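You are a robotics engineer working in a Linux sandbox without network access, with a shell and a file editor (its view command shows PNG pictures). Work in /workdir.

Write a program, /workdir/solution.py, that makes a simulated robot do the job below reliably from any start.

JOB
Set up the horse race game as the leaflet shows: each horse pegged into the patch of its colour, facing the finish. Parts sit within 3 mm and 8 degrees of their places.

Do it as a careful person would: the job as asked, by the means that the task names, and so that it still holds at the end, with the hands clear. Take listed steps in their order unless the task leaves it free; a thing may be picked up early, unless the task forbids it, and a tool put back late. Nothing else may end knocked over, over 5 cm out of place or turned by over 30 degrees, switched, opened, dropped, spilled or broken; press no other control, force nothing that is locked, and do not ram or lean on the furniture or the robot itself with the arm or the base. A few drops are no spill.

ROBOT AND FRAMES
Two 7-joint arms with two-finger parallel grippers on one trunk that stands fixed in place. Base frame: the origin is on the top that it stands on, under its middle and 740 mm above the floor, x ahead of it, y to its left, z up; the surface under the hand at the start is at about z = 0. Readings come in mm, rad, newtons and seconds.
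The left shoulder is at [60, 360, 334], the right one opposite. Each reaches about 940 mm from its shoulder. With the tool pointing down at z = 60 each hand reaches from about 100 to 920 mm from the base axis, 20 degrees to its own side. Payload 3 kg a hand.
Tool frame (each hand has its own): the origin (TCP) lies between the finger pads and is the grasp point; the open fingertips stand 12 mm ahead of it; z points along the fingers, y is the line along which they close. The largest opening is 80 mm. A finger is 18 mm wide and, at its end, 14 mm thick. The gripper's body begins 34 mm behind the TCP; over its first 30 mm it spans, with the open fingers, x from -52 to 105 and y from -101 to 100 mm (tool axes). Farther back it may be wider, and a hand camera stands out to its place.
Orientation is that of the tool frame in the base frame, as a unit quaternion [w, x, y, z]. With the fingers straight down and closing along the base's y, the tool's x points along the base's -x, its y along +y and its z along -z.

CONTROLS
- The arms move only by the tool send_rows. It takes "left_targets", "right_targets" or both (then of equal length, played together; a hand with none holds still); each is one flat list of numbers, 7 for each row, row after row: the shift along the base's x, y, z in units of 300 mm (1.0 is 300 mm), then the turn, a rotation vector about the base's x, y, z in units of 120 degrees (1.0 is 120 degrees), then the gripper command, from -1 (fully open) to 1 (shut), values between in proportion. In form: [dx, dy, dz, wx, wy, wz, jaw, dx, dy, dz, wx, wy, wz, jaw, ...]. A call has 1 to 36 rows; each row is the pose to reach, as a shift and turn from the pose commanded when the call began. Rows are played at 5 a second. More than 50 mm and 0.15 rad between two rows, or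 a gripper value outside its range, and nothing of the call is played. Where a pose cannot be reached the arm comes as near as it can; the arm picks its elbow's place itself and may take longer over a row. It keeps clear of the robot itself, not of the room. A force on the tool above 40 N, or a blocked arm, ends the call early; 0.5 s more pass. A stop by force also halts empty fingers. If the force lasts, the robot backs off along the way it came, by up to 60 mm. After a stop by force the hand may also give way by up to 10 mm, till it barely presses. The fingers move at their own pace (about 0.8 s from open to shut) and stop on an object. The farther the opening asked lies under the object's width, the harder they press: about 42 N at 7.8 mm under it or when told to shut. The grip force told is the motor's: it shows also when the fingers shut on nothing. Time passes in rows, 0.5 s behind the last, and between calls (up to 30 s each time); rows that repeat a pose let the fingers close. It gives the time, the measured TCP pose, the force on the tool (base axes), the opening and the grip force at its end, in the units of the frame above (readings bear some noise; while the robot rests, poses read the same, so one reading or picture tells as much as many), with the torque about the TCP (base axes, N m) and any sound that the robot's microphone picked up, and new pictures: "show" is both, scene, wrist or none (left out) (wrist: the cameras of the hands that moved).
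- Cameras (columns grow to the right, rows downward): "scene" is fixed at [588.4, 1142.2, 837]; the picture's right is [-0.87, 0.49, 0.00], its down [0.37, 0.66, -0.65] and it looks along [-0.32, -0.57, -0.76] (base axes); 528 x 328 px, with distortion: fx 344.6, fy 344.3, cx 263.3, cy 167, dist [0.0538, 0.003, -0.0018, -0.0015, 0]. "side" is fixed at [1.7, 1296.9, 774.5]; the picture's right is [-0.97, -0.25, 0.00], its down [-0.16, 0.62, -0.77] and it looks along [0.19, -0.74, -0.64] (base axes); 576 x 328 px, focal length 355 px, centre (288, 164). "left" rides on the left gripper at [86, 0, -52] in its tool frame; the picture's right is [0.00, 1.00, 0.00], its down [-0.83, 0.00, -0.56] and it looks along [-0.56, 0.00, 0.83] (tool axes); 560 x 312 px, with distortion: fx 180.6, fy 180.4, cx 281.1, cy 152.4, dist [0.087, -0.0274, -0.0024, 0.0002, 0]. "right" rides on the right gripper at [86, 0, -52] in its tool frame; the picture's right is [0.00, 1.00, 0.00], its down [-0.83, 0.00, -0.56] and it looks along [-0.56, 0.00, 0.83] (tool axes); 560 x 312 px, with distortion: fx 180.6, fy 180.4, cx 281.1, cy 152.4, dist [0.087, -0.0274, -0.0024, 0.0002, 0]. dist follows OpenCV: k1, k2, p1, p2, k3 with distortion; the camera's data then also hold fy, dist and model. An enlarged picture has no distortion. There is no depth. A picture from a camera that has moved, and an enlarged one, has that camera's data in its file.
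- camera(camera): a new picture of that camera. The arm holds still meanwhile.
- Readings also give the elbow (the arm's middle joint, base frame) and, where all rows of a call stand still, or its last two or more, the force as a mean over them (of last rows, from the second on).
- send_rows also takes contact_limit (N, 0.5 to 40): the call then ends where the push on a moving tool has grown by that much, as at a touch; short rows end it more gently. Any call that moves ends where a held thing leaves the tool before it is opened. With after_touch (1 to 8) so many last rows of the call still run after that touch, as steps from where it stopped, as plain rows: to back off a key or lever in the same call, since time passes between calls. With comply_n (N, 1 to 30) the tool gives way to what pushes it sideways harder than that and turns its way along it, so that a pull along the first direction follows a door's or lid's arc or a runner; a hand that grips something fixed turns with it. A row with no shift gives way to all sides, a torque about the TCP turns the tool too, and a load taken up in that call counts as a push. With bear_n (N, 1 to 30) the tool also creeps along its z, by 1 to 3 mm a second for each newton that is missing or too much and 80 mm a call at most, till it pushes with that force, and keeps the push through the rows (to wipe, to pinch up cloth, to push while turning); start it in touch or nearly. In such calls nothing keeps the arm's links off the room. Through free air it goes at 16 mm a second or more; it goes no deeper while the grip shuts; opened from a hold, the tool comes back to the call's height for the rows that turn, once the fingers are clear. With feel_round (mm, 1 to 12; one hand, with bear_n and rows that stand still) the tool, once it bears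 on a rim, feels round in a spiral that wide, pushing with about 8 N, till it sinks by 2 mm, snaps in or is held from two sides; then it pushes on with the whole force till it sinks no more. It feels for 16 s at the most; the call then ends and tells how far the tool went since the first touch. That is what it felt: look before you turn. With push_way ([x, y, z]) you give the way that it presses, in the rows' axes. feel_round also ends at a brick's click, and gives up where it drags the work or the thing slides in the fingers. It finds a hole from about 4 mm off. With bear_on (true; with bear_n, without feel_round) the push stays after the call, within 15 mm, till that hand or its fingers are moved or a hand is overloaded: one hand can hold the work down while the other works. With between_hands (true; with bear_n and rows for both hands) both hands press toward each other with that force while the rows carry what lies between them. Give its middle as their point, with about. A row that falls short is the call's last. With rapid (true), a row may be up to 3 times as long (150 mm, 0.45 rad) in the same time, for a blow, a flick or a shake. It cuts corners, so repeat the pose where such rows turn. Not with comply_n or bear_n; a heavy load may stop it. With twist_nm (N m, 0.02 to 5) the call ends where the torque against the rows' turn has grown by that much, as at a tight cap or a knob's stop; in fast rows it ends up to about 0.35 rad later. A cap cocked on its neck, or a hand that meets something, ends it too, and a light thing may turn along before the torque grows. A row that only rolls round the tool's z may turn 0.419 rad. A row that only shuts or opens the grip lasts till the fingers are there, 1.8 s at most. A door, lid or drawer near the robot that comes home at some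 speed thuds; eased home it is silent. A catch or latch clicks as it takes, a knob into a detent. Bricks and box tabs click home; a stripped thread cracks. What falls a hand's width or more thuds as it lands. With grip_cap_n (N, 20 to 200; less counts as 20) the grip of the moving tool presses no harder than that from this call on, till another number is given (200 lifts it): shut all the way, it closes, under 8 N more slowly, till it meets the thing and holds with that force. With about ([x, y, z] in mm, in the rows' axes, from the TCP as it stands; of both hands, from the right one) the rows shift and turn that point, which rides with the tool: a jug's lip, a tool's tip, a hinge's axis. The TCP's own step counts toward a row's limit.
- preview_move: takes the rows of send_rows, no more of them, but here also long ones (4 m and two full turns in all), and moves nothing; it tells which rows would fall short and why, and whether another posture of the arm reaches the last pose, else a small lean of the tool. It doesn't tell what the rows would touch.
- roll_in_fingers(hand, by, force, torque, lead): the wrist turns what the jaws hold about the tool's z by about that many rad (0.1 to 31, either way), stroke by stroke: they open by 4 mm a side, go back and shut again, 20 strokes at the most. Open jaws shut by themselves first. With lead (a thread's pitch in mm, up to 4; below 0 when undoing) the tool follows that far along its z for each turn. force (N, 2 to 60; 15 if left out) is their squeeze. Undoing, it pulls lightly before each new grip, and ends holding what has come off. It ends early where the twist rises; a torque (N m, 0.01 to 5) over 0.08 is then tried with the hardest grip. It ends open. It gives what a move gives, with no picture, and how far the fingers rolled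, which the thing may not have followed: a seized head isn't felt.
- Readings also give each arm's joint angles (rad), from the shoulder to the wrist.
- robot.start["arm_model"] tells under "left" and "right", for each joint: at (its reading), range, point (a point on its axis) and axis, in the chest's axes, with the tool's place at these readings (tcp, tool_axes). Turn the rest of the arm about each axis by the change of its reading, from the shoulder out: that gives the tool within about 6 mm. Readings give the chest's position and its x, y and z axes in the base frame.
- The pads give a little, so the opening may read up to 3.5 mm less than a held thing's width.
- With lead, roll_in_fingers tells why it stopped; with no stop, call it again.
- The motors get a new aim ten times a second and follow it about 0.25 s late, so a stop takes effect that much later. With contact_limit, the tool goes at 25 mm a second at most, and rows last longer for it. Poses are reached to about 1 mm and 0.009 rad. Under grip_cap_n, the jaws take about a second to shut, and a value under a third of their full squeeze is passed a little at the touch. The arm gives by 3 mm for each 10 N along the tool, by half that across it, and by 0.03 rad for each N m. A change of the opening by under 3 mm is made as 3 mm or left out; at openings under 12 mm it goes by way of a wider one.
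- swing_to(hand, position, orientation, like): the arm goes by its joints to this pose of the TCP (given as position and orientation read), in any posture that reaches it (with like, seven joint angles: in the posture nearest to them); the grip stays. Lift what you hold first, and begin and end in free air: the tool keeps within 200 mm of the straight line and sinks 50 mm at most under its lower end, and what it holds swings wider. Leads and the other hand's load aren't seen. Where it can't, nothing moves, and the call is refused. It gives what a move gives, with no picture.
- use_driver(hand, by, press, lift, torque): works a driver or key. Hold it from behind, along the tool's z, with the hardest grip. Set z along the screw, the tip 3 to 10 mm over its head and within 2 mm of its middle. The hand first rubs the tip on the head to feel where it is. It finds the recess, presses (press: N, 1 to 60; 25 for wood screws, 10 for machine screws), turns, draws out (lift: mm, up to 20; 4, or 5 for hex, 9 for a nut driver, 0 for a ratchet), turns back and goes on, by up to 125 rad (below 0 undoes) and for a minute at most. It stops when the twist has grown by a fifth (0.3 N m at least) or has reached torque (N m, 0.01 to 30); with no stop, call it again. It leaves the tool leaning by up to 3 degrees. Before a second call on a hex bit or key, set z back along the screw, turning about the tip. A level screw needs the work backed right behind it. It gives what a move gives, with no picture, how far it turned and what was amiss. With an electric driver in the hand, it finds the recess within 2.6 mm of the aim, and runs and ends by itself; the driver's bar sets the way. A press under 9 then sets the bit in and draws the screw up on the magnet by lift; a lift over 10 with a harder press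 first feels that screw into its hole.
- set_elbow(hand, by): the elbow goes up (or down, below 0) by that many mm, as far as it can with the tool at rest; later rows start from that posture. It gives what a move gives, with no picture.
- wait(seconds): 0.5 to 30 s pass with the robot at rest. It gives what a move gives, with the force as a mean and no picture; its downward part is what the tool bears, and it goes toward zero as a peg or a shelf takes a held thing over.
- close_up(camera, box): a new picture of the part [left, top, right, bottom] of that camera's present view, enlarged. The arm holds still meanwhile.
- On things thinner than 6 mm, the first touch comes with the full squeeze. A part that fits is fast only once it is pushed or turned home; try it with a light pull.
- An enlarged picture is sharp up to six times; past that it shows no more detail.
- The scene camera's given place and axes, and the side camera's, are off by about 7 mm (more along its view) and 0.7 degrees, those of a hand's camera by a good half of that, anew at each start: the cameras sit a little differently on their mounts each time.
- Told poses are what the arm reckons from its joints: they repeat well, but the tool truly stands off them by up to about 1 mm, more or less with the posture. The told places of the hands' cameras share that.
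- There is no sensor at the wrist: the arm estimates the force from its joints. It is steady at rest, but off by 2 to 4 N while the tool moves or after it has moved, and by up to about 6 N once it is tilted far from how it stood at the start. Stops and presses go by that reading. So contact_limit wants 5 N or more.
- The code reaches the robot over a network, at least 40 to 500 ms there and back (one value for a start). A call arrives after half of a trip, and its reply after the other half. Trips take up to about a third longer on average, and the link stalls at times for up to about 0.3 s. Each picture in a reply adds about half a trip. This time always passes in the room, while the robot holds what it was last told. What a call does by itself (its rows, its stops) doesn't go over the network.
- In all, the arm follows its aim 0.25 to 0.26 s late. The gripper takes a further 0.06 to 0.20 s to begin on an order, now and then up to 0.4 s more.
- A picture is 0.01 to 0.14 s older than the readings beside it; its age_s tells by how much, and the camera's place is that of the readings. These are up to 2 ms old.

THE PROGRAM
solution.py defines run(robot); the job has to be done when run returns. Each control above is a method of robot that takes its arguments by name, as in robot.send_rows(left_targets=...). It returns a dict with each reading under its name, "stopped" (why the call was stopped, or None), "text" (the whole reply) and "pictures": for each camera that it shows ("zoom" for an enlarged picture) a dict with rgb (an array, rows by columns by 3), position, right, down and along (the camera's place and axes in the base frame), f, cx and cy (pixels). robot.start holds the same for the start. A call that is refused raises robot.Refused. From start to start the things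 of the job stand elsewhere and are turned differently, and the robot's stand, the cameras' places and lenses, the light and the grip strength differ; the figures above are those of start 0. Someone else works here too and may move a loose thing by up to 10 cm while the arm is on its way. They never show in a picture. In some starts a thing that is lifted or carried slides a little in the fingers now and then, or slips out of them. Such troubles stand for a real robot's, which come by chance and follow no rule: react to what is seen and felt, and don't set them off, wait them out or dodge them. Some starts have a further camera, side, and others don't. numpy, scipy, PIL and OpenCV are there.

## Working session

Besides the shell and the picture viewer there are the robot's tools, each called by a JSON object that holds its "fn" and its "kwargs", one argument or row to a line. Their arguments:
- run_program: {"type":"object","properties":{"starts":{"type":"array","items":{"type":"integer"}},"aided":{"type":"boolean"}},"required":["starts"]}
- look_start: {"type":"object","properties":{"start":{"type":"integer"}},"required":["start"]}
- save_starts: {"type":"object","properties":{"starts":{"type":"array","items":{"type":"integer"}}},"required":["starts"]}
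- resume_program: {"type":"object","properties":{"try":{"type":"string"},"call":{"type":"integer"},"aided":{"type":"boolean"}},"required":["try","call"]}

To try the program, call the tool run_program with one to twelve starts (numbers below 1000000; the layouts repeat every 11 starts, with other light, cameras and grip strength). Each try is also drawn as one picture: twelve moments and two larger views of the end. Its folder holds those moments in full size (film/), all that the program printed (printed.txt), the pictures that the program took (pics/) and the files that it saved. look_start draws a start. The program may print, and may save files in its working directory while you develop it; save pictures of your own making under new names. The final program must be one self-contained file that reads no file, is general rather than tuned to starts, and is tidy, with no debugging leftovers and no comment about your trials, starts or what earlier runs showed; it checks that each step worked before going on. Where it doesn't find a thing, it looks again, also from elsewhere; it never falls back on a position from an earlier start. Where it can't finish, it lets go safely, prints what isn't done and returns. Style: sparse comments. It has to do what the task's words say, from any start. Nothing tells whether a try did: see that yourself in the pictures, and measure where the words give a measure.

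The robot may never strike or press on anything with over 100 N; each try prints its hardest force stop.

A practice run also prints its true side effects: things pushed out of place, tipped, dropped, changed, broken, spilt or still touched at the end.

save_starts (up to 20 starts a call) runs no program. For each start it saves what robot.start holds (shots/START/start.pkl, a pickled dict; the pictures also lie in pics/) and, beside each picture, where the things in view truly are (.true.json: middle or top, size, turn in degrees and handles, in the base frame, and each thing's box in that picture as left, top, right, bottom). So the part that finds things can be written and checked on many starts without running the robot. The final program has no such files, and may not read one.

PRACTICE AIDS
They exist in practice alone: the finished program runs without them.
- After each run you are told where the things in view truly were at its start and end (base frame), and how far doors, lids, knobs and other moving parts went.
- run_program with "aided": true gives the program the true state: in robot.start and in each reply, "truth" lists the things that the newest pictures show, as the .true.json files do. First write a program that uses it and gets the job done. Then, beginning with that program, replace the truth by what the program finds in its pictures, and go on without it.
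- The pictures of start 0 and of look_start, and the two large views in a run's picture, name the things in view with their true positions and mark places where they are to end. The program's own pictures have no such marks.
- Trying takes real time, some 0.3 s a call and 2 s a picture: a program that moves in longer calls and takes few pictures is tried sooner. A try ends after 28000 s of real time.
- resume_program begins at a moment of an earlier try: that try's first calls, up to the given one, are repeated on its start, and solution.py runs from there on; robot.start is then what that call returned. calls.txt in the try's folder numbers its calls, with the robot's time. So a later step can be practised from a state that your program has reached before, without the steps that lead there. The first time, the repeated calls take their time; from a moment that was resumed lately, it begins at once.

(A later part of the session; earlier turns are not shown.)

```bash
cd /workdir && cat src/b2_models.py src/c_kinematics.py src/d_vision.py
```

```text
PATCHES = {"yellow": (-132, 18), "blue": (-68, 54), "red": (-132, 90),
           "black": (-68, -90), "orange": (-132, -54), "purple": (-68, -18)}
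BOARD_HEIGHT, BLOCK_HEIGHT, PEG, POST_HEIGHT = 22, 20, 10, 76
HORSE_OUTLINE = [
    (-28.7, 29.8), (-31, 27.9), (-24.9, 24.7), (-18, 25.9), (-17.6, 22.8), (-19.7, 18.9), (-24.3, 17.3),
    (-30.4, 11.9), (-28.6, 9.9), (-23.3, 14), (-18.1, 14.8), (-14.4, 16.5), (-14.8, 14), (-18.4, 11.8), (-21.4, 6),
    (-18.4, 6), (-16.2, 9.7), (-10.6, 12.3), (-7.4, 17.8), (-2, 16.6), (4.9, 16.7), (9.2, 13.4), (12.1, 11),
    (7.3, 7.7), (8.2, 6), (10.4, 6), (16.2, 10.4), (13.2, 15.9), (18.8, 15.4), (28.6, 9.2), (29.8, 11.6),
    (19.7, 19), (14.4, 20.4), (15, 24.1), (18.1, 29.1), (21.1, 29.1), (25.6, 25.3), (29.3, 24.7), (31, 27.2),
    (27.6, 32.2), (24.2, 35.9), (23.4, 40), (21.2, 37.2), (16.2, 37.9), (17.3, 35.9), (11.6, 35.9), (13.1, 34.1),
    (7.5, 32.4), (4.4, 29.1), (-3.2, 27.7), (-10.4, 29.7), (-15.6, 29.1), (-19.2, 31), (-24.3, 31.6), (-29.7, 35.8)]


def peg(x=0.0):
    return lathe([(0, -PEG), (1.5, -PEG), (3, 1.5 - PEG), (3, 0), (0, 0)], "wood", x)


def horse_shape():
    label = [(-6, 17), (6, 17), (6, 27), (-6, 27)]
    marks = [stroke((a[0], 5 * s, a[1]), (b[0], 5 * s, b[1]), s * Y_AXIS, 0, 1.6)
             for s in (1, -1) for a, b in zip(label, label[1:] + label[:1])]

    def paint(X, normals, colours):
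        colours[(np.abs(normals[:, 1]) > .5) & (np.abs(X[:, 0]) < 6.5) & (np.abs(X[:, 2] - 22) < 5.5)] = ""

    boxes = [Box((-31, -5, 9), (31, 5, 36)), Box((12, -5, 36), (26, 5, 40)), Box((-25, -6.5, 0), (25, 6.5, 9)),
             Box((-19, -3, -PEG), (19, 3, 0))]
    pieces = [prism(HORSE_OUTLINE, 5, "own"), slab(-25, 25, 0, 6, 6.5, "wood", .8), peg(-16), peg(16)]
    return Shape(pieces, marks, paint, boxes)


def fence_shape():
    posts = [slab(x - 5, x + 5, 0, 30, 5, "own", .8, 2) for x in (-48, 0, 48)]
    rails = [slab(-56, 56, z, z + 7, 4, "own", .8, 2) for z in (8.5, 21.5)]
    boxes = [Box((-56, -5, 8), (56, 5, 30))] + [Box((x - 5, -5, z), (x + 5, 5, 8)) for x, z in ((-48, -PEG), (0, 0), (48, -PEG))]
    return Shape(posts + rails + [peg(-48), peg(48)], boxes=boxes)


def cup_shape():
    profile = [(0, 0), (11, 0), (11, 4.5), (4, 7), (4, 15), (11, 22), (13, 40), (11.5, 40), (9.7, 23), (0, 19)]
    boxes = [Box((-12, -12, 18), (12, 12, 40)), Box((-10, -10, 0), (10, 10, 6)), Box((-3, -3, -PEG), (3, 3, 18))]
    return Shape([lathe(profile, "own"), peg()], boxes=boxes)


def post_shape():
    bands, top = np.linspace(14, 70, 6), POST_HEIGHT
    shaft = lathe([(0, 0), (9, 0), (9, 4), (7, 6), (7, top), (0, top)], "white")
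    tip = lathe([(0, top), (3, top), (3, top + 8.5), (1.5, top + PEG), (0, top + PEG)], "wood")

    def paint(X, normals, colours):
        colours[np.searchsorted(bands, X[:, 2]) % 2 == 1] = "own"

    boxes = [Box((-7, -7, 0), (7, 7, top)), Box((-3, -3, -PEG), (3, 3, top + PEG))]
    return Shape([shaft, tip, peg()], [ring(z * Z_AXIS, 7, 24, upright=True) for z in bands], paint, boxes)


def beam_shape():
    def paint(X, normals, colours):
        colours[(np.abs(normals[:, 1]) > .5) & (np.abs(X[:, 0]) < 64)] = ""

    return Shape([slab(-134, 134, 0, 26, 8, "own", 1.2, 2)], paint=paint, convex=True)


def block_shape(length, width):
    return Shape([slab(-length / 2, length / 2, -BLOCK_HEIGHT, 0, width / 2, "own", 1.5, 5)], convex=True)


def leaflet_shape():
    lean = turn("y", -62)
    outline = apply(lean, np.array([(0, 0, -3), (300, 0, -3), (300, 0, 0), (0, 0, 0.)]))[:, ::2]
    boxes = [Box((0, -210, -3), (300, 210, 0), lean), Box((0, -210, 0), (193, 210, 4)), Box((70, -210, 0), (193, 210, 125))]
    return Shape([prism(outline, 210, "own", 0, 7)], boxes=boxes, convex=True)


def board_shape():
    holes = ([(x, y) for x in range(-148, 77, 32) for y in range(-90, 91, 36)]
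             + [(x, y) for x in (-152, -56, -24, 72, 116) for y in (-122, 122)] + [(158, 18)])
    marks = [ring(np.array([x, y, 0]), 3.6, 10) for x, y in holes]
    for y, s in itertools.product(range(-108, 109, 36), (1, -1)):
        marks.append(stroke((-175, y + .8 * s, 0), (102, y + .8 * s, 0), Z_AXIS, s, 6))
    for (x, y), s in itertools.product(PATCHES.values(), (1, -1)):
        marks.append(stroke((x - 24, y + 14 * s, 0), (x + 24, y + 14 * s, 0), Z_AXIS, 0, 4))
        marks.append(stroke((x + 28 * s, y - 10, 0), (x + 28 * s, y + 10, 0), Z_AXIS))
    marks += [stroke((x, -108, 0), (x, 108, 0), Z_AXIS, 0, 4) for x in (104, 116, 128)]
    marks += [stroke((104, y, 0), (128, y, 0), Z_AXIS, 0, 6) for y in range(-108, 109, 12)]

    def paint(X, normals, colours):
        top = normals[:, 2] > .5
        colours[top] = np.where((X[top, 0] > 128) | (np.abs(X[top, 1]) > 108), "own", "")
        for colour, centre in PATCHES.items():
            colours[top & (np.abs(X[:, :2] - centre) < (26, 12)).all(1)] = colour

    return Shape([slab(-180, 180, -BOARD_HEIGHT, 0, 136, "", 1.5, 6)], marks, paint, convex=True)


BOARD, LEAFLET, BLOCKS = board_shape(), leaflet_shape(), (block_shape(175, 210), block_shape(130, 240))
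HORSE, FENCE, CUP, POST, BEAM = horse_shape(), fence_shape(), cup_shape(), post_shape(), beam_shape()

# ---------------------------------------------------------------- arm and hand shapes

LINKS = [(0, 0, 0), (0, 0, -90), (0, 316, 90), (82.5, 0, 90), (-82.5, 384, -90), (0, 0, 90), (88, 207, 90)]
JOINT_SIGNS = {"left": [-1, 1, -1, -1, -1, -1, -1], "right": [1, 1, 1, -1, 1, -1, 1]}
JOINT_ZEROS = np.array([0, 0, 0, 0, 0, np.pi, np.pi])
SWIVELS = np.radians([0, 180] + [s * a for a in (3, 7, 12, 19, 28, 40, 55, 70, 88, 108, 130, 155) for s in (1, -1)])
# Balls round the links: frame, centre, radius.
BALLS = np.array([
    (0, 0, 0, -105, 66), (1, 0, 0, 0, 62), (1, 0, 0, 72, 62), (1, 0, 0, -72, 62),
    (2, 0, 0, -215, 66), (2, 0, 0, -145, 58), (2, 15, 0, -75, 62),
    (3, 0, 0, 55, 60), (3, 0, 0, -55, 60), (4, 0, 0, -290, 62), (4, 0, 0, -215, 58),
    (4, 0, 45, -150, 45), (4, 0, 85, -85, 38), (4, 0, 78, 0, 56), (5, 0, 0, 0, 55),
    (6, 0, 0, -250, 50), (6, 0, 0, -200, 48), (6, 0, 0, -150, 48)], float)
UPPER_ARM, ELBOW, WRIST = 4, 7, 13
PALM = [Box((-20, -102, -110), (21, 102, -40)), Box((-17, -96, -42), (17, 96, -34)),
        Box((-53, -17, -85), (-20, 17, -45)), Box((-14, -13, -28), (14, 13, 1), shift(86, 0, -52) @ turn("y", -34)),
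        Box((20, -6, -98), (80, 6, -68)), Box((-36, -50, -152), (36, 92, -110))]
DOWNWARD = turn("y", 180)
CAMERA = frame(unit([-0.8268, 0, -0.5624]), unit([-0.5624, 0, 0.8268]), (86, 0, -52))
TABLE = Box((-1200, -2000, -100), (1200, 2000, 0))
STAND = ([Ball((0, 0, z), 51) for z in (10, 40, 70)] + [Box((-125, -30, 80), (75, 30, 117))]
         + [Box((-22, -22, 0), (22, 22, 900), shift(-10, 0, 115) @ turn("y", -13))]
         + [Ball((60, y, z), r) for y in (-360, 360) for z, r in ((0, 78), (40, 75), (80, 70), (125, 64), (170, 60))]
         + [Box((-94, y - w, 0), (60, y + w, z)) for y in (-360, 360) for w, z in ((95, 25), (70, 110))])


def fingers(width):
    w = width / 2
    halves = [((-9, w, -6), (9, w + 15, 12)), ((-10, w + 9, -15), (10, w + 21, -6)),
              ((-11, w + 10, -34), (11, w + 27, -15))]
    return [Box(lo, hi, turn("z", a)) for lo, hi in halves for a in (0, 180)]


PALM_POINTS = np.vstack([b.skin(s) for b, s in zip(PALM, (13, 9, 16, 14, 20, 30))])
PALM_CORNERS = np.vstack([b.skin(36) for b in PALM])


def hand_points(width, fine=True):
    if fine:
        return np.vstack([PALM_POINTS] + [b.skin(6.5) for b in fingers(width)])
    return np.vstack([PALM_CORNERS] + [b.skin(20) for b in fingers(width)])


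class Chain:
    """Forward and inverse kinematics of one arm, in the joint angles that the robot tells."""

    def __init__(self, start, side):
        model = start["arm_model"][side]
        self.shoulder = np.array(start["chest position"]) + model["point"][0]
        self.low, self.high = np.array(model["range"]).T
        self.signs = np.array(JOINT_SIGNS[side])

    def frames(self, q):
        q = np.atleast_2d(q) * self.signs + JOINT_ZEROS
        T, out = shift(*self.shoulder), []
        for (a, d, alpha), t in zip(LINKS, q.T):
            Z = np.tile(shift(z=d), (len(t), 1, 1))
            Z[:, 0, 0], Z[:, 0, 1], Z[:, 1, 0], Z[:, 1, 1] = np.cos(t), -np.sin(t), np.sin(t), np.cos(t)
            ca, sa = np.cos(np.radians(alpha)), np.sin(np.radians(alpha))
            T = T @ np.array([[1, 0, 0, a], [0, ca, -sa, 0], [0, sa, ca, 0], [0, 0, 0, 1]]) @ Z
            out.append(T)
        return np.stack(out, 1)

    def balls(self, frames):
        F = frames[:, BALLS[:, 0].astype(int)]
        return (F[..., :3, :3] @ BALLS[:, 1:4, None])[..., 0] + F[..., :3, 3]

    def postures(self, T):
        """All sampled postures for tool poses T (n, 4, 4): (n, k, 7), nan where there is none."""
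        x7, y7, z7, p = (T[:, None, :3, i] for i in range(4))
        out = (p - 207 * z7 - self.shoulder) * [1, 1, 0]
        out = unit(out) + [0, 0, -1] * dot(unit(out), z7)[..., None]
        q7 = np.arctan2(-dot(out, y7), dot(out, x7)) + np.tile(SWIVELS, 4)
        bend, flip = (np.repeat(s, len(SWIVELS)) for s in ([1, -1, 1, -1], [1, 1, -1, -1]))
        cos, sin = (lambda a: np.cos(a)[..., None]), (lambda a: np.sin(a)[..., None])
        x6, y6 = x7 * cos(q7) - y7 * sin(q7), -z7
        D = self.shoulder - (p - 207 * z7 - 88 * x6)
        upper, lower, lean = np.hypot(82.5, 316), np.hypot(82.5, 384), np.arctan2(384, -82.5)
        with np.errstate(invalid="ignore"):
            inner = np.arccos((upper ** 2 + lower ** 2 - dot(D, D)) / (2 * upper * lower))
            q4 = inner - lean - np.arctan2(316, -82.5)
            across, along = upper * np.cos(lean - inner) + 82.5, upper * np.sin(lean - inner) - 384
            dx, dy = dot(D, x6), dot(D, y6)
            q6 = np.arctan2(dx, dy) + bend * np.arccos(along / np.hypot(dx, dy))
            z5, x5 = x6 * sin(q6) + y6 * cos(q6), x6 * cos(q6) - y6 * sin(q6)
            x4 = (D - along[..., None] * z5) / across[..., None]
            q5 = np.arctan2(-dot(x5, np.cross(x4, z5)), dot(x5, x4))
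            x3, z3 = x4 * cos(q4) - z5 * sin(q4), x4 * sin(q4) + z5 * cos(q4)
            q2, q1 = flip * np.arccos(z3[..., 2]), np.arctan2(flip * z3[..., 1], flip * z3[..., 0])
            c1, s1 = np.cos(q1), np.sin(q1)
            q3 = np.arctan2(x3[..., 1] * c1 - x3[..., 0] * s1,
                            (x3[..., 0] * c1 + x3[..., 1] * s1) * np.cos(q2) - x3[..., 2] * np.sin(q2))
            q = (np.stack([q1, q2, q3, q4, q5, q6, q7], -1) - JOINT_ZEROS) * self.signs
            q = (q - self.low) % (2 * np.pi) + self.low
            q[~(self.slack(q) > 0.03).all(-1)] = np.nan
        return q

    def slack(self, q):
        return np.minimum(q - self.low, self.high - q)

    def strain(self, q):
        """How awkward postures are; infinite for none."""
        near_end = np.maximum(0, 1 - self.slack(q) / [.4, .3, .4, .2, .4, .3, .35]) ** 2
        stretched = np.maximum(0, 1.05 - q[..., 3]) ** 2 * 12
        cost = 2 * near_end.sum(-1) + stretched + q ** 2 @ [.05, .1, .5, 0, .3, 0, 0]
        return np.where(np.isnan(cost), np.inf, cost)



# ---------------------------------------------------------------- seeing

class View:
    def __init__(self, picture, mount=EYE, blockers=()):
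        axes = np.column_stack([picture[k] for k in ("right", "down", "along")])
        self.told = pose(Rotation.from_matrix(axes).as_matrix(), picture["position"])
        self.tool, self.blockers = self.told @ inv(CAMERA), list(blockers)
        self.f, self.principal = picture["f"], np.array([picture["cx"], picture["cy"]])
        self.size = np.array(picture["rgb"].shape[1::-1])
        self.rgb = cv2.GaussianBlur(picture["rgb"].astype(np.float32), (0, 0), .7)
        tone = np.log(self.rgb + 14)
        grey = tone.mean(2, keepdims=True)
        self.tone = grey + 2 * (tone - grey)
        self.remount(mount)

    def remount(self, mount):
        self.T = self.told @ mount
        self.eye = self.T[:3, 3]

    def project(self, X):
        d = (X - self.eye) @ self.T[:3, :3]
        return d[..., :2] / np.maximum(d[..., 2:], 1e-3) * self.f + self.principal

    def shows(self, X, blockers=()):
        uv = self.project(X)
        inside = ((uv > 2) & (uv < self.size - 3)).all(-1)
        inside[inside] = ~hidden(self.blockers + list(blockers), X[inside], self.eye)
        return inside

    def sample(self, image, uv):
        uv = np.clip(uv, -1, 2000).astype(np.float32)
        return cv2.remap(image, uv[..., 0], uv[..., 1], cv2.INTER_LINEAR, borderMode=cv2.BORDER_REPLICATE)


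def visible_lines(shape, T, view, blockers, most):
    eye = apply(inv(T), view.eye)
    lines = shape.lines(eye)
    keep = np.flatnonzero(view.shows(apply(T, lines[0] + .5 * lines[2]), blockers))
    keep = keep[np.linspace(0, len(keep) - 1, min(len(keep), most)).astype(int)]
    keep = keep[~shape.shades(lines[0][keep] + .55 * lines[2][keep], eye)]
    return [column[keep] for column in lines]


def probe_lines(lines, T, view, spread):
    """Searches across each edge: its direction, its offset in mm, its weight and how well it is borne out."""
    X, tangent, _, _, polarity = lines
    across = unit(np.cross(tangent, X - apply(inv(T), view.eye)))
    uv = view.project(apply(T, X))
    normal = unit(view.project(apply(T, X + .1 * tangent)) - uv)[:, ::-1] * [1, -1]
    scale = dot(view.project(apply(T, X + .1 * across)) - uv, normal) * 10
    normal, scale = normal * np.sign(scale)[:, None], np.abs(scale) + 1e-6
    sigma = np.maximum(spread * scale, .8)
    pitch = np.maximum(.8, sigma / 3.2)[:, None]
    steps = np.arange(-10, 11) * pitch
    profile = view.sample(view.tone, uv[:, None] + steps[..., None] * normal[:, None])
    change = profile[:, 2:] - profile[:, :-2]
    strength = np.where(polarity[:, None] != 0, (-polarity[:, None] * change.mean(2)).clip(0), np.sqrt((change ** 2).mean(2)))
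    before, peak, after = strength[:, :-2], strength[:, 1:-1], strength[:, 2:]
    is_peak = (peak > before) & (peak >= after)
    offset = is_peak * (steps[:, 2:-2] + pitch * .5 * (before - after) / np.minimum(before - 2 * peak + after, -1e-6))
    weight = is_peak * peak ** 2 / (peak ** 2 + .01) * np.exp(-.5 * (offset / sigma[:, None]) ** 2)
    support = weight.max(1)
    weight = weight ** 2 * np.sqrt(peak)
    return across, dot(weight, offset) / (weight.sum(1) + 1e-9) / scale, support * (spread * scale / sigma) ** 2, support


FLAT = (30, 30, .02, .02, .02, 30)
FREE = (30, 30, 30, 30, 30, 30)


def refine(shape, T, views, slack=FLAT, axes=None, spreads=(2.5, 1.5, .8, .4), blockers=(), most=500):
    """Fits the shape's edges to the pictures; slack is how far (mm, degrees) it may leave T along the axes."""
    base = pose(np.eye(3) if axes is None else axes[:3, :3], apply(T, shape.centre))
    stiffness = np.diag(1 / (np.array(slack) * np.repeat([1, np.pi / 180], 3)) ** 2)
    change, start = np.zeros(6), inv(base) @ T
    for spread in spreads:
        lines = [visible_lines(shape, T, view, blockers, most) for view in views]
        seen = [(found, view) for found, view in zip(lines, views) if len(found[0]) > 5]
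        for _ in range(3):
            normal, pull, local = stiffness.copy(), -stiffness @ change, inv(base) @ T
            for found, view in seen:
                across, offset, weight, _ = probe_lines(found, T, view, spread)
                across = across @ local[:3, :3].T
                slope = np.hstack([across, np.cross(apply(local, found[0]) - change[:3], across)])
                weight = weight * np.where(found[3], 1, .5) / (2 * spread) ** 2
                normal += slope.T * weight @ slope
                pull += slope.T * weight @ offset
            change += 1.3 * np.linalg.solve(normal, pull)
            T = base @ twist(change) @ start
    support = [probe_lines(found, T, view, .4)[3][found[3]] for found, view in seen]
    return T, np.concatenate(support + [np.zeros(8)]).mean()


def calibrate(views, board):
    """The camera's true place on its hand and the board's pose, from pictures of the board."""
    for view in views:
        view.remount(EYE)
    fits = [refine(BOARD, board, [view], FREE, spreads=(6, 4, 2.5, 1.5, .8, .4, .4), most=900) for view in views]
    pairs = [(view, T) for view, (T, support) in zip(views, fits) if support > .5]
    corners = lattice((-70, 70), (-60, 60), (0,))

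    def misfit(v):
        true = board @ twist(v[6:])
        return np.concatenate([(apply(view.told @ twist(v[:6]) @ inv(view.told) @ T, corners) - apply(true, corners)).ravel()
                               for view, T in pairs] + [v[:6] / np.repeat([4, .008], 3), v[8:11] / [.5, .001, .001]])

    v = least_squares(misfit, np.zeros(12), loss="soft_l1").x
    return twist(v[:6]), board @ twist(v[6:]), fits, misfit(v)
```

```bash
cd /workdir && cat src/e_motion.py src/f_cell.py dev/e8.py dev/lib.py
```

```text
# ---------------------------------------------------------------- moving an arm

JOINT_PACE = np.array([1, 1, 1, 1, .7, .7, .5])
TRANSIT_GAP = 14


class Halt(Exception):
    """A step did not work out."""


class Arm:
    def __init__(self, cell, side):
        self.cell, self.side = cell, side
        self.chain = Chain(cell.robot.start, side)
        self.lens = cell.robot.start["pictures"][side]
        self.mount = None
        self.load = self.hold = None
        self.opening = 80.0
        self.read(cell.robot.start)

    @property
    def other(self):
        return next(arm for arm in self.cell.arms if arm is not self)

    def read(self, reply):
        rotation = Rotation.from_quat(np.roll(reply[self.side + "_orientation"], -1))
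        self.T = pose(rotation.as_matrix(), reply[self.side + "_position"])
        self.q = np.array(reply[self.side + "_joint angles"], float)
        self.width = reply[self.side + "_grip_width"]
        if self.load:
            self.load.T = self.T @ self.hold

    def body(self, q=None, width=None):
        frames = self.chain.frames(self.q if q is None else q)
        T = self.T if q is None else frames[0, 6]
        links = [Ball(centre, radius) for centre, radius in zip(self.chain.balls(frames)[0], BALLS[:, 4])]
        return links + [box.at(T) for box in PALM + fingers(self.width if width is None else width)]

    def outline(self):
        points = hand_points(self.width, fine=False)
        return np.vstack([points, apply(self.hold, self.load.shape.hull)]) if self.load else points

    def surroundings(self):
        return self.cell.solids(self.load) + self.other.body()

    def room(self, q, solids, points):
        """Least gap of each posture to the solids and to the arm itself."""
        frames = self.chain.frames(q)
        balls, X, radii = self.chain.balls(frames), apply(frames[:, 6], points), BALLS[:, 4]
        gaps = [clearance(solids, X), clearance(solids, balls[:, UPPER_ARM:], 95) - radii[UPPER_ARM:]]
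        for i in range(WRIST - 1):
            gaps.append(np.linalg.norm(X - balls[:, i, None], axis=-1) - radii[i])
            if i < ELBOW:
                gaps.append(np.linalg.norm(balls[:, WRIST:] - balls[:, i, None], axis=-1) - radii[i] - radii[WRIST:])
        return np.hstack(gaps).min(1)

    def travel(self, q, start=None):
        return np.abs((q - (self.q if start is None else start)) * JOINT_PACE).max(-1)

    def nearest_posture(self, T, like):
        options = self.chain.postures(T[None])[0]
        distance = np.nan_to_num(np.linalg.norm(options - like, axis=1), nan=np.inf)
        return options[distance.argmin()] if distance.min() < 2 else None

    def folded(self, first, last):
        return np.array([first, -.45, 0, 2.35, 0, 1.24, last])

    def detours(self, goal):
        ends = [self.q, goal, (self.q + goal) / 2]
        raised = [self.nearest_posture(shift(z=rise) @ self.chain.frames(q)[0, 6], q)
                  for q in ends for rise in (45, 110, 200, 320)]
        facing = [heading(self.chain.frames(q)[0, 6, :3, 3] - self.chain.shoulder) for q in ends[:2]]
        folded = [self.folded(np.radians(a) * self.chain.signs[0], q[6]) for a in facing + [0] for q in ends[:2]]
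        eased = [(a + b) / 2 for a, b in zip(ends, (folded[0], folded[3]))]
        return [q for q in raised + folded + eased if q is not None]

    def route(self, goal, barred=()):
        """Postures through which the goal is reached in free air, or None."""
        solids, points = self.surroundings(), self.outline()
        nodes = [self.q, goal] + self.detours(goal)
        tight = self.room(np.array(nodes[:2]), solids, points) - 1.5

        def passable(i, j):
            if any(self.travel(nodes[i], a) + self.travel(nodes[j], b) < .1 for a, b in barred):
                return False
            q = np.linspace(nodes[i], nodes[j], int(self.travel(nodes[j], nodes[i]) / .025) + 3)
            need = [np.full(len(q), TRANSIT_GAP)] + [tight[k] + 40 * self.travel(q, nodes[k]) for k in (0, 1)]
            return (self.room(q, solids, points) >= np.min(need, 0)).all()

        queue, reached = [(0, 0, (0,))], set()
        while queue:
            _, cost, path = heapq.heappop(queue)
            last = path[-1]
            if last in reached or (last and not passable(path[-2], last)):
                continue
            if last == 1:
                return [nodes[i] for i in path[1:]]
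            reached.add(last)
            for i in set(range(len(nodes))) - reached:
                further = cost + .6 + self.travel(nodes[i], nodes[last])
                heapq.heappush(queue, (further + self.travel(nodes[i], goal), further, path + (i,)))
        return None

    def legs(self, start, end):
        """Splits a swing so that the tool keeps near the straight line in each leg."""
        track = self.chain.frames(np.linspace(start, end, 9))[:, 6, :3, 3]
        bow = np.linalg.norm(track - np.linspace(track[0], track[-1], 9), axis=1).max()
        if bow < 130 and track[:, 2].min() > min(track[0, 2], track[-1, 2]) - 30:
            return [end]
        return self.legs(start, (start + end) / 2) + self.legs((start + end) / 2, end)

    def swing(self, q):
        """Goes to a posture by the joints, or along the same track by rows where the robot won't swing."""
        T = self.chain.frames(q)[0, 6]
        try:
            reply = self.cell.call("swing_to", hand=self.side, position=T[:3, 3].tolist(), like=q.tolist(),
                                   orientation=np.roll(Rotation.from_matrix(T[:3, :3]).as_quat(), 1).tolist())
        except self.cell.robot.Refused:
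            count = int(np.abs(q - self.q).sum() / .045) + 2
            if count > 36:
                return self.travel(q) < 1.3 and self.swing((self.q + q) / 2) and self.swing(q)
            rows = self.rows(self.chain.frames(np.linspace(self.q, q, count + 1)[1:])[:, 6])
            if not self.reaches(rows):
                return False
            reply = self.cell.call("send_rows", **rows)
        self.check(reply)
        return True

    def go(self, goal):
        """Brings the arm to a posture through free air; False if there is no way."""
        barred = []
        while self.travel(goal) > .01:
            path = self.route(goal, barred) if len(barred) < 2 else None
            if path is None:
                return False
            for q in path:
                start = self.q
                if not all(self.swing(leg) for leg in self.legs(start, q)):
                    barred.append((start, q))
                    break
            else:
                break
        return True

    def rows(self, poses):
        moves = (poses[:, :3, 3] - self.T[:3, 3]) / 300
        spins = Rotation.from_matrix(poses[:, :3, :3] @ self.T[:3, :3].T).as_rotvec() / np.radians(120)
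        return {self.side + "_targets": np.c_[moves, spins, np.full(len(poses), 1 - self.opening / 40)].ravel().tolist()}

    def line(self, goal, step):
        change = untwist(inv(self.T) @ goal)
        count = int(np.clip(np.ceil(max(np.linalg.norm(change[:3]) / step, np.linalg.norm(change[3:]) / .1)), 1, 36))
        return self.rows(np.array([self.T @ twist(change * k / count) for k in range(1, count + 1)]))

    def reaches(self, rows):
        return "fall short" not in self.cell.robot.preview_move(**rows)["text"]

    def slide(self, goal, step=30, **options):
        """Moves the tool in a straight line; True if it was stopped on the way."""
        reply = self.cell.call("send_rows", **self.line(goal, step), **options)
        self.check(reply, may_stop=True)
        return bool(reply["stopped"])

    def grip(self, opening):
        self.opening = float(opening)
        self.cell.call("send_rows", **{self.side + "_targets": [0] * 6 + [1 - self.opening / 40]})

    def check(self, reply, may_stop=False):
        if self.load and self.width < 3:
            part, self.load = self.load, None
            part.known = False
            raise Halt(f"the {part.name} slipped out")
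        if reply["stopped"] and not may_stop:
            raise Halt(f"the {self.side} arm was stopped")

    def park(self):
        for outward in (55, 25, 0, -20):
            q = self.folded(np.radians(outward) * np.sign(self.chain.shoulder[1]) * self.chain.signs[0], -.8)
            if self.room(q, self.surroundings(), self.outline())[0] > 10 and self.go(q):
                return

    def best_postures(self, poses):
        """For each tool pose the easiest posture and its cost."""
        q = self.chain.postures(poses)
        cost = self.chain.strain(q) + .35 * np.nan_to_num(self.travel(q))
        return q[np.arange(len(q)), cost.argmin(1)], cost.min(1)

    def tool_poses_to_see(self, target, distances, elevations, bearings):
        """Tool poses that have the target a little below the middle of the picture."""
        return np.array([shift(*target) @ turn("z", bearing) @ turn("y", elevation) @ shift(-distance)
                         @ turn("y", 4 - 55.8) @ DOWNWARD @ shift(*-CAMERA[:3, 3])
                         for distance, elevation, bearing in lattice(distances, elevations, bearings)])

    def blockers(self, tool=None):
        return ([box.at(self.T if tool is None else tool) for box in PALM[:3] + fingers(self.width)]
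                + self.body()[:WRIST] + self.other.body() + STAND)

    def look(self, points, zoom=None):
        """A picture of the hand's camera that takes in these points."""
        d = apply(inv(self.T @ CAMERA), points)
        ray = d[:, :2] / np.maximum(d[:, 2:], 1)
        ray *= 1 + .06 * dot(ray, ray).clip(0, 1.5)[:, None]
        uv = ray * self.lens["f"] + [self.lens["cx"], self.lens["cy"]]
        view = View(self.cell.photograph(self.side, uv.min(0) - 4, uv.max(0) + 4, zoom), EYE if self.mount is None else self.mount)
        view.blockers = self.blockers(view.tool)
        return view


# ---------------------------------------------------------------- the table and what is on it

class Thing:
    def __init__(self, name, shape, colour):
        self.name, self.shape, self.colour = name, shape, colour
        self.T, self.known = None, False

    def solids(self):
        return [] if self.T is None else [box.at(self.T) for box in self.shape.boxes]


class Cell:
    def __init__(self, robot):
        self.robot = robot
        self.arms = [Arm(self, side) for side in ("left", "right")]
        self.board, self.leaflet = Thing("board", BOARD, "green"), Thing("leaflet", LEAFLET, "white")
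        self.blocks = [Thing("block", shape, "wood") for shape in BLOCKS]
        self.parts = ([Thing(f"{colour} horse", HORSE, colour) for colour in PATCHES]
                      + [Thing("fence", FENCE, "white") for _ in range(4)] + [Thing("cup", CUP, "gold")]
                      + [Thing("post", POST, "red") for _ in range(2)] + [Thing("beam", BEAM, "red")])
        self.surveyed = False

    def call(self, control, **arguments):
        reply = getattr(self.robot, control)(**arguments)
        if "left_position" in reply:
            for arm in self.arms:
                arm.read(reply)
        return reply

    def things(self):
        return [self.board, self.leaflet] + self.blocks + self.parts

    def bounds(self):
        """Room that the arms keep out of: beyond the game's place, and where nothing has been looked at yet."""
        if self.board.T is None:
            return [Box((-100, -2000, 0), (800, 2000, 280))]
        x, y = self.board.T[:2, 3]
        out = [Box((715, -2000, 0), (900, 2000, 1200)), Box((-500, y + 1020, 0), (900, 2000, 1200)),
               Box((440, -2000, 0), (900, y - 620, 285)), Box((160, -2000, 0), (900, y - 620, 130)),
               Box((160, -2000, 0), (900, y - 470, 35))]
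        if self.leaflet.T is None:
            out.append(Box((x + 140, y - 300, 0), (900, y + 300, 275)))
        return out if self.surveyed else out + [Box((-100, -2000, 0), (900, 2000, 115))]

    def solids(self, *skip):
        return [TABLE] + STAND + self.bounds() + [s for thing in self.things() if thing not in skip for s in thing.solids()]

    def photograph(self, camera, lo, hi, zoom=None):
        """The part lo to hi of a camera's view, in one enlargement or, at a given zoom, pieced together from several."""
        full = np.array(self.robot.start["pictures"][camera]["rgb"].shape[1::-1], float)
        lo, hi = np.clip(lo, 0, full - 20), np.clip(hi, 20, full)
        size = full / max(zoom or 1, min(6, (full / (hi - lo)).min()))
        counts = np.ceil((hi - lo - size - 1) / (size - 8)).clip(0).astype(int) + 1
        starts = [np.linspace(a, b - s, n) if n > 1 else [np.clip((a + b - s) / 2, 0, f - s)]
                  for a, b, s, n, f in zip(lo, hi, size, counts, full)]
        tiles = [self.call("close_up", camera=camera, box=[*corner.tolist(), *(corner + size).tolist()])["pictures"]["zoom"]
                 for corner in lattice(*starts)]
        if len(tiles) == 1:
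            return tiles[0]
        f = tiles[0]["f"]
        corners = np.array([(np.array([[0, 0], full - 1]) - [t["cx"], t["cy"]]) * f / t["f"] for t in tiles])
        grid = corners.reshape(*counts, 2, 2)
        origin = np.array([grid[0, :, 0, 0].max(), grid[:, 0, 0, 1].max()])
        extent = np.array([grid[-1, :, 1, 0].min(), grid[:, -1, 1, 1].min()]) - origin
        canvas = np.zeros((int(extent[1]), int(extent[0]), 4), np.float32)
        for tile, corner in zip(tiles, corners[:, 0] - origin):
            layer = np.dstack([tile["rgb"], np.ones(tile["rgb"].shape[:2])]).astype(np.float32)
            layer = cv2.warpAffine(layer, np.c_[np.eye(2) * f / tile["f"], corner], canvas.shape[1::-1])
            shared, filled = (layer[..., 3] > .999) & (canvas[..., 3] > .999), layer[..., 3] > .999
            if shared.sum() > 200:
                layer[..., :3] *= np.median((canvas[shared, :3] + 1) / (layer[shared, :3] + 1), 0)
            canvas[filled] = layer[filled]
        canvas = canvas[..., :3].clip(0, 255).astype(np.uint8)
        return dict(tiles[0], rgb=canvas, cx=-origin[0], cy=-origin[1])

    def outlooks(self, spots, height):
        """Postures high over the table, each with its cost and the spots that it shows well."""
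        lo, hi = spots.min(0), spots.max(0)
        poses = np.array([shift(x, y, height) @ turn("z", bearing) @ DOWNWARD @ turn("y", tilt) for x, y, bearing, tilt in
                          lattice((200, 330, 460), span(lo[1], hi[1], 130), np.arange(0, 360, 45), (0, -14))])
        found = []
        for arm in self.arms:
            q, cost = arm.best_postures(poses)
            easy = np.flatnonzero(cost < 4)
            if not len(easy):
                continue
            easy = easy[arm.room(q[easy], self.solids(), arm.outline()) > 20]
            for i in easy:
                camera = poses[i] @ CAMERA
                d = apply(inv(camera), spots)
                ray = camera[:3, 3] - spots
                shown = ((np.abs(d[:, 0]) < .98 * d[:, 2]) & (d[:, 1] > -.66 * d[:, 2]) & (d[:, 1] < .12 * d[:, 2])
                         & (np.linalg.norm(ray, axis=1) < 580))
                shown[shown] = ~hidden(STAND + self.leaflet.solids()[:1], spots[shown], camera[:3, 3])
                found.append((arm, q[i], cost[i], shown))
        return found
import pickle,time
np.set_printoptions(precision=2,suppress=True,linewidth=200)
def run(robot):
    c=Cell(robot); log=open('log.txt','w'); out=dict(truth={},fixed=[],cal={'left':[],'right':[]},survey=[])
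    call=c.call
    def logged(n,**k):
        try: r=call(n,**k)
        except robot.Refused as e:
            print('REFUSED',n,k.get('hand'),np.array(k.get('position',0)),np.array(k.get('like',0)),[a.q for a in c.arms],e,file=log,flush=True); out.setdefault('refused',[]).append((k,[a.q for a in c.arms],str(e))); raise
        if n=='swing_to': out.setdefault('swings',[]).append((k,[a.q for a in c.arms],r['t']))
        for t in r.get('truth',[]): out['truth'][(t['name'],tuple(t['centre']))]=t
        print(n,r.get('t'),r['stopped'],k.get('hand',''),np.array(k.get('position',k.get('box',0))),file=log,flush=True); return r
    c.call=logged
    ph=c.photograph
    def photo(*a,**k): out['last']=ph(*a,**k); return out['last']
    c.photograph=photo
    def pack(arm): return dict(pic=out['last'],side=arm.side if arm else None,q=[a.q for a in c.arms],T=[a.T for a in c.arms],w=[a.width for a in c.arms])
    for cam in('scene','side'):
        if cam in robot.start['pictures']: c.photograph(cam,np.zeros(2),np.full(2,1000.)); out['fixed'].append(pack(None))
    b=[t for t in robot.start['truth'] if 'board' in t['name']][0]; c.board.T=shift(*b['centre'][:2],22)@turn('z',b['yaw'])
    for a in c.arms:
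        if a.T[2,3]<330: a.slide(shift(z=335-a.T[2,3])@a.T,45)
    for a in c.arms: a.park()
    for a in c.arms:
        near=np.clip(apply(inv(c.board.T),a.chain.shoulder)[0],-70,70); used=[]
        for k in range(4):
            P=apply(c.board.T,np.array([near*(1,.2,1,.6)[k],(0,0,30,-30)[k],0]))
            bear=np.arange(0,360,20); poses=a.tool_poses_to_see(P,(230,290),(50,65,80),bear); B=np.tile(bear,6)
            q,cost=a.best_postures(poses)
            for u in used: cost=cost+3*np.maximum(0,np.cos(np.radians(B-u)))**2
            for i in np.argsort(cost)[:25]:
                if cost[i]<9 and a.room(q[i],a.surroundings(),a.outline())[0]>15 and a.go(q[i]):
                    used.append(B[i]); v=a.look(P+lattice((-65,65),(-65,65),(0,))); out['cal'][a.side].append(pack(a)); print('cal',B[i],i//18,cost[i],file=log); break
        a.park()
    y=c.board.T[1,3]; spots=lattice(np.arange(20,630,25),np.arange(y-470,y+530,25),(15,))
    x=c.board.T[0,3]
    spots=spots[(clearance(STAND,spots)>20)&~((spots[:,0]>x+170)&(abs(spots[:,1]-y)<200))]
    t=time.time(); O=c.outlooks(spots,325); print('outlooks',len(O),time.time()-t,len(spots),file=log)
    todo=np.ones(len(spots),bool); last=None
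    for k in range(6):
        arm,q,cost,shown=max(O,key=lambda o:(o[3]&todo).sum()/(8+o[2]+(o[0] is not last)))
        if (shown&todo).sum()<6: break
        if last and last is not arm: last.park()
        last=arm
        if not arm.go(q): O=[o for o in O if o[1] is not q]; print('no way',file=log); continue
        new=spots[shown&todo]; v=arm.look(np.vstack([new+d for d in([45,45,40],[-45,-45,40],[45,-45,-15],[-45,45,-15])]),3)
        todo&=~(shown&v.shows(spots)); print('survey',arm.side,len(new),todo.sum(),v.size,file=log); out['survey'].append(pack(arm))
    out['start']={k:v for k,v in robot.start.items()}; del out['last']
    pickle.dump(out,open('data.pkl','wb'))
import sys,glob,json,time,pickle,os
sys.path.insert(0,'/workdir/dev')
from util import load,gridimg,gam
for _f in LIBS if 'LIBS' in globals() else ('a_geometry','b_shapes','b2_models','c_kinematics','d_vision'):
    exec(compile(open(f'/workdir/src/{_f}.py').read(),_f,'exec'))
np.set_printoptions(precision=2,suppress=True,linewidth=200)
K=np.array([1,1,1,57.3,57.3,57.3])
def getview(path,mount=EYE,width=80):
    c=load(path); v=View(c,mount); v.raw=c['rgb']; v.blockers=[b.at(v.tool) for b in PALM[:3]+fingers(width)]; return v
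def rectv(v,T,w,h,s):
    g=lattice((np.arange(int(h*s))+.5)/s-h/2,(np.arange(int(w*s))+.5)/s-w/2).reshape(int(h*s),int(w*s),2)
    X=apply(T,np.stack([g[...,1],0*g[...,0],-g[...,0]],-1)); uv=v.project(X).astype(np.float32)
    return cv2.remap(v.raw,uv[...,0],uv[...,1],cv2.INTER_CUBIC)
def draw(v,items,z=2,blockers=(),im=None):
    im=cv2.resize(gam(v.raw,.75),None,fx=z,fy=z,interpolation=cv2.INTER_CUBIC) if im is None else im
    for shape,T in items:
        L=visible_lines(shape,T,v,blockers,3000)
        for u,s in zip(v.project(apply(T,L[0])),L[3]):
            cv2.circle(im,(int(((u[0]+.5)*z-.5)*16),int(((u[1]+.5)*z-.5)*16)),14 if z>1 else 8,(0,255,0) if s else (0,255,255),-1,cv2.LINE_AA,4)
    return im
def save(ims,cols,path='/workdir/dev/g.png'):
    H=max(i.shape[0] for i in ims); W=max(i.shape[1] for i in ims); o=[]
    for i in ims: c=np.zeros((H,W,3),np.uint8); c[:i.shape[0],:i.shape[1]]=i; o.append(c)
    while len(o)%cols: o.append(np.zeros_like(o[0]))
    cv2.imwrite(path,np.vstack([np.hstack(o[i:i+cols]) for i in range(0,len(o),cols)])[...,::-1])
```

```bash
cd /workdir && cat dev/util.py | head -40; for d in runs/014_*; do echo $d; grep -c . $d/log.txt; grep -E "REFUSED|cal |survey|no way" $d/log.txt | cut -c1-150; done; ls runs/014_start3
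```

```text
import json,cv2,numpy as np,sys
sys.path.insert(0,'/workdir/dev')
from base import *
def load(path):
    path=path[:-4] if path.endswith('.png') else path
    c=json.load(open(path+'.json'))
    for k in('position','right','down','along','dist'):
        if k in c: c[k]=np.array(c[k],float)
    c['rgb']=cv2.imread(path+'.png')[...,::-1].copy(); return c
def rect(c,o,ex,ey,w,h,s):
    u,v=np.meshgrid((np.arange(int(w*s))+.5)/s-w/2,(np.arange(int(h*s))+.5)/s-h/2)
    P=np.array(o,float)+u[...,None]*np.array(ex,float)+v[...,None]*np.array(ey,float)
    q=project(c,P.reshape(-1,3)).reshape(*u.shape,2).astype(np.float32)
    return cv2.remap(c['rgb'],q[...,0],q[...,1],cv2.INTER_CUBIC)
def gridimg(im,w,h,s,o=(0,0),step=20,label=''):
    im=np.ascontiguousarray(im); ov=im.copy()
    for x in range(int(np.ceil((o[0]-w/2)/step))*step,int(o[0]+w/2)+1,step):
        u=int((x-o[0]+w/2)*s); cv2.line(ov,(u,0),(u,im.shape[0]),(0,255,255),1)
    for y in range(int(np.ceil((o[1]-h/2)/step))*step,int(o[1]+h/2)+1,step):
        v=int((y-o[1]+h/2)*s); cv2.line(ov,(0,v),(im.shape[1],v),(0,255,255),1)
    im=cv2.addWeighted(im,.75,ov,.25,0)
    for x in range(int(np.ceil((o[0]-w/2)/step))*step,int(o[0]+w/2)+1,step):
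        cv2.putText(im,str(x),(int((x-o[0]+w/2)*s)-10,10),0,.33,(255,255,0))
    for y in range(int(np.ceil((o[1]-h/2)/step))*step,int(o[1]+h/2)+1,step):
        cv2.putText(im,str(y),(0,int((y-o[1]+h/2)*s)+3),0,.33,(255,255,0))
    cv2.putText(im,label,(40,30),0,.6,(255,0,0),2)
    return im
def gam(im,g=0.65): return (255*(im/255.)**g).astype(np.uint8)
runs/014_start10
82
cal 260 0 0.5645160494822365
cal 140 1 0.3563102208812529
cal 0 4 0.6645884145990937
cal 60 1 1.1492947872391397
cal 140 4 0.5561393015518223
cal 40 1 0.3421535290561536
cal 300 4 0.32990707691134336
cal 220 4 1.004163029904356
survey left 370 432 [1498  566]
survey left 191 241 [1541  565]
survey left 169 72 [1454  501]
survey left 53 19 [1285  576]
survey left 14 5 [805 381]
runs/014_start11
75
cal 20 5 0.24371569356527456
cal 260 3 0.5615308963745226
cal 80 5 2.0237029579192654
cal 100 3 0.8026690981832519
cal 280 2 1.4993646941488543
cal 320 2 2.939316039267936
survey left 357 493 [1468  583]
survey left 254 239 [1476  501]
survey left 167 72 [1556  564]
survey left 56 16 [1463  534]
survey left 15 1 [1035  396]
runs/014_start3
81
cal 220 4 0.5416444682238462
cal 320 1 0.34207835821570576
cal 60 1 0.3242771255201734
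cal 140 4 0.9716861139449594
cal 100 0 0.5612828914653283
cal 220 1 0.3358905963304444
cal 20 1 0.6785323667970747
cal 300 4 0.5594162911433213
survey right 370 454 [1479  569]
survey right 189 265 [1304  565]
survey left 194 71 [1549  563]
survey left 50 21 [1419  516]
survey left 20 1 [1029  488]
runs/014_start30
106
REFUSED swing_to left [ 326.28 -344.73  194.88] [ 1.2   0.78  0.01  1.27  0.    1.06 -0.19] [array([ 1.2 ,  0.7 ,  0.01,  1.12, -0.  ,  1.29, -0.18]),
cal 280 3 0.5619700288274067
REFUSED swing_to left [ 339.53 -486.9   162.04] [ 1.22  1.29  0.06  0.59  0.03  0.78 -3.33] [array([ 1.12,  0.98,  0.16,  0.76, -0.06,  1.17, -1.71]),
REFUSED swing_to left [ 351.1  -458.88  219.12] [ 1.17  1.14  0.11  0.68 -0.01  0.97 -2.52] [array([ 1.12,  0.98,  0.16,  0.76, -0.06,  1.17, -1.71]),
REFUSED swing_to left [ 339.53 -486.9   162.04] [ 1.22  1.29  0.06  0.59  0.03  0.78 -3.33] [array([ 1.1 ,  1.14,  0.27,  0.69, -0.18,  0.96, -2.47]),
REFUSED swing_to left [ 347.18 -473.26  188.14] [ 1.16  1.22  0.17  0.64 -0.07  0.87 -2.9 ] [array([ 1.1 ,  1.14,  0.27,  0.69, -0.18,  0.96, -2.47]),
REFUSED swing_to left [ 339.53 -486.9   162.04] [ 1.22  1.29  0.06  0.59  0.03  0.78 -3.33] [array([ 0.98,  1.35,  0.81,  0.56, -0.77,  0.98, -2.76]),
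REFUSED swing_to left [ 328.85 -479.7   156.35] [ 1.1   1.32  0.44  0.57 -0.37  0.88 -3.05] [array([ 0.98,  1.35,  0.81,  0.56, -0.77,  0.98, -2.76]),
REFUSED swing_to left [ 339.53 -486.9   162.04] [ 1.22  1.29  0.06  0.59  0.03  0.78 -3.33] [array([ 0.98,  1.35,  0.81,  0.56, -0.77,  0.98, -2.76]),
REFUSED swing_to left [ 328.85 -479.7   156.35] [ 1.1   1.32  0.44  0.57 -0.37  0.88 -3.05] [array([ 0.98,  1.35,  0.81,  0.56, -0.77,  0.98, -2.76]),
REFUSED swing_to left [ 335.85 -488.24  162.04] [ 1.27  1.33 -0.    0.52 -0.14  0.82 -2.85] [array([ 0.98,  1.35,  0.81,  0.56, -0.77,  0.98, -2.76]),
REFUSED swing_to left [ 334.77 -477.28  150.96] [ 1.13  1.34  0.4   0.54 -0.46  0.9  -2.8 ] [array([ 0.98,  1.35,  0.81,  0.56, -0.77,  0.98, -2.76]),
REFUSED swing_to left [ 346.5  -473.41  232.63] [ 1.12  1.24  0.36  0.5  -0.27  1.01 -2.87] [array([ 0.98,  1.35,  0.81,  0.56, -0.77,  0.98, -2.76]),
REFUSED swing_to left [ 292.08 -412.43  194.88] [ 1.28  1.11 -0.    0.68 -0.    1.32  0.23] [array([ 0.98,  1.35,  0.81,  0.56, -0.77,  0.98, -2.76]),
REFUSED swing_to left [ 346.5  -473.41  232.63] [ 1.12  1.24  0.36  0.5  -0.27  1.01 -2.87] [array([ 0.98,  1.35,  0.81,  0.56, -0.77,  0.98, -2.76]),
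REFUSED swing_to left [ 324.33 -400.69  194.88] [ 1.23  1.09  0.    0.71  0.    1.31 -0.16] [array([ 0.98,  1.35,  0.81,  0.56, -0.77,  0.98, -2.76]),
REFUSED swing_to left [ 316.3  -441.53  169.15] [ 1.11  1.22  0.41  0.64 -0.38  1.14 -1.46] [array([ 0.98,  1.35,  0.81,  0.56, -0.77,  0.98, -2.76]),
REFUSED swing_to left [ 325.11 -459.77  173.84] [ 1.04  1.28  0.61  0.6  -0.58  1.06 -2.11] [array([ 0.98,  1.35,  0.81,  0.56, -0.77,  0.98, -2.76]),
REFUSED swing_to left [ 316.3  -441.53  214.15] [ 1.18  1.21  0.25  0.51 -0.22  1.25 -1.51] [array([ 0.98,  1.35,  0.81,  0.56, -0.77,  0.98, -2.76]),
REFUSED swing_to left [ 330.46 -456.43  187.97] [ 1.08  1.28  0.53  0.53 -0.49  1.11 -2.14] [array([ 0.98,  1.35,  0.81,  0.56, -0.77,  0.98, -2.76]),
REFUSED swing_to left [ 372.99 -442.34  221.13] [ 1.12  0.95  0.14  1.06 -0.28  0.66 -2.83] [array([ 0.98,  1.35,  0.81,  0.56, -0.77,  0.98, -2.76]),
REFUSED swing_to left [ 317.61 -477.21  199.75] [ 1.05  1.15  0.47  0.81 -0.53  0.82 -2.8 ] [array([ 0.98,  1.35,  0.81,  0.56, -0.77,  0.98, -2.76]),
REFUSED swing_to left [ 317.61 -477.21  244.75] [ 1.11  1.08  0.35  0.78 -0.36  0.87 -2.85] [array([ 0.98,  1.35,  0.81,  0.56, -0.77,  0.98, -2.76]),
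REFUSED swing_to left [ 317.25 -481.29  214.43] [ 1.05  1.22  0.58  0.67 -0.57  0.92 -2.81] [array([ 0.98,  1.35,  0.81,  0.56, -0.77,  0.98, -2.76]),
cal 120 2 0.44004427178656164
REFUSED swing_to left [ 310.53 -457.87  162.04] [ 1.14  1.01  0.19  1.12 -0.14  0.53 -3.23] [array([ 1.07,  1.  ,  0.21,  1.14, -0.41,  0.55, -2.75]),
cal 100 2 2.925556038700902
cal 340 5 0.22153255468727173
cal 80 3 0.4007781235924659
cal 240 5 1.1036057284241068
cal 140 0 1.7515380162645142
survey right 358 513 [1480  588]
survey right 255 258 [1348  596]
survey right 161 97 [1551  566]
survey right 66 31 [1138  526]
survey right 26 5 [1361  609]
runs/014_start4
82
cal 20 5 0.3058603668506046
cal 300 5 0.7990997871826072
cal 120 3 2.2982037674132787
cal 100 3 0.7341215418628309
cal 240 2 0.5351714990582674
REFUSED swing_to right [193.15  33.29 401.49] [ 1.24 -0.45  0.    2.35  0.    1.24  1.16] [array([-0.92, -0.45, -0.04,  2.35, -0.02,  1.24, -0.78]), a
cal 0 1 0.7876121999256428
REFUSED swing_to right [284.91 333.76 162.04] [1.08 0.64 0.16 1.7  0.56 0.56 1.8 ] [array([-0.92, -0.45, -0.04,  2.35, -0.02,  1.24, -0.78]), array([1
REFUSED swing_to right [284.91 333.76 162.04] [1.08 0.64 0.16 1.7  0.56 0.56 1.8 ] [array([-0.92, -0.45, -0.04,  2.35, -0.02,  1.24, -0.78]), array([1
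cal 300 2 1.938552729259544
survey left 353 496 [1483  569]
survey left 299 197 [1551  564]
survey left 139 58 [1514  502]
survey left 40 18 [1464  520]
survey left 17 1 [1118  393]
runs/014_start6
75
cal 20 5 0.3090296704854233
cal 300 5 0.3436115722371655
cal 120 3 1.3414232140007938
cal 100 3 0.6492413686496912
cal 200 1 0.37715451209742945
cal 0 1 0.6333038747703954
cal 280 2 0.7365781291737002
survey left 362 503 [1487  568]
survey left 300 203 [1554  564]
survey left 150 53 [1554  563]
survey left 39 14 [1022  537]
survey left 10 4 [1224  310]
runs/014_start9
87
cal 20 2 0.23306644516186373
cal 100 5 0.4303540044512085
cal 280 3 0.9926379574440469
cal 220 0 1.7991462418892756
cal 100 3 0.8092956531870664
cal 280 2 2.100930236462421
cal 260 2 3.1098520843461905
cal 120 3 3.201032527853725
survey left 358 513 [1476  588]
survey left 255 258 [1469  502]
survey left 168 90 [1554  562]
survey left 69 21 [1200  559]
survey left 17 4 [1250  346]
calls.txt
data.pkl
film
film.png
log.txt
pics
printed.txt
solution.py
```

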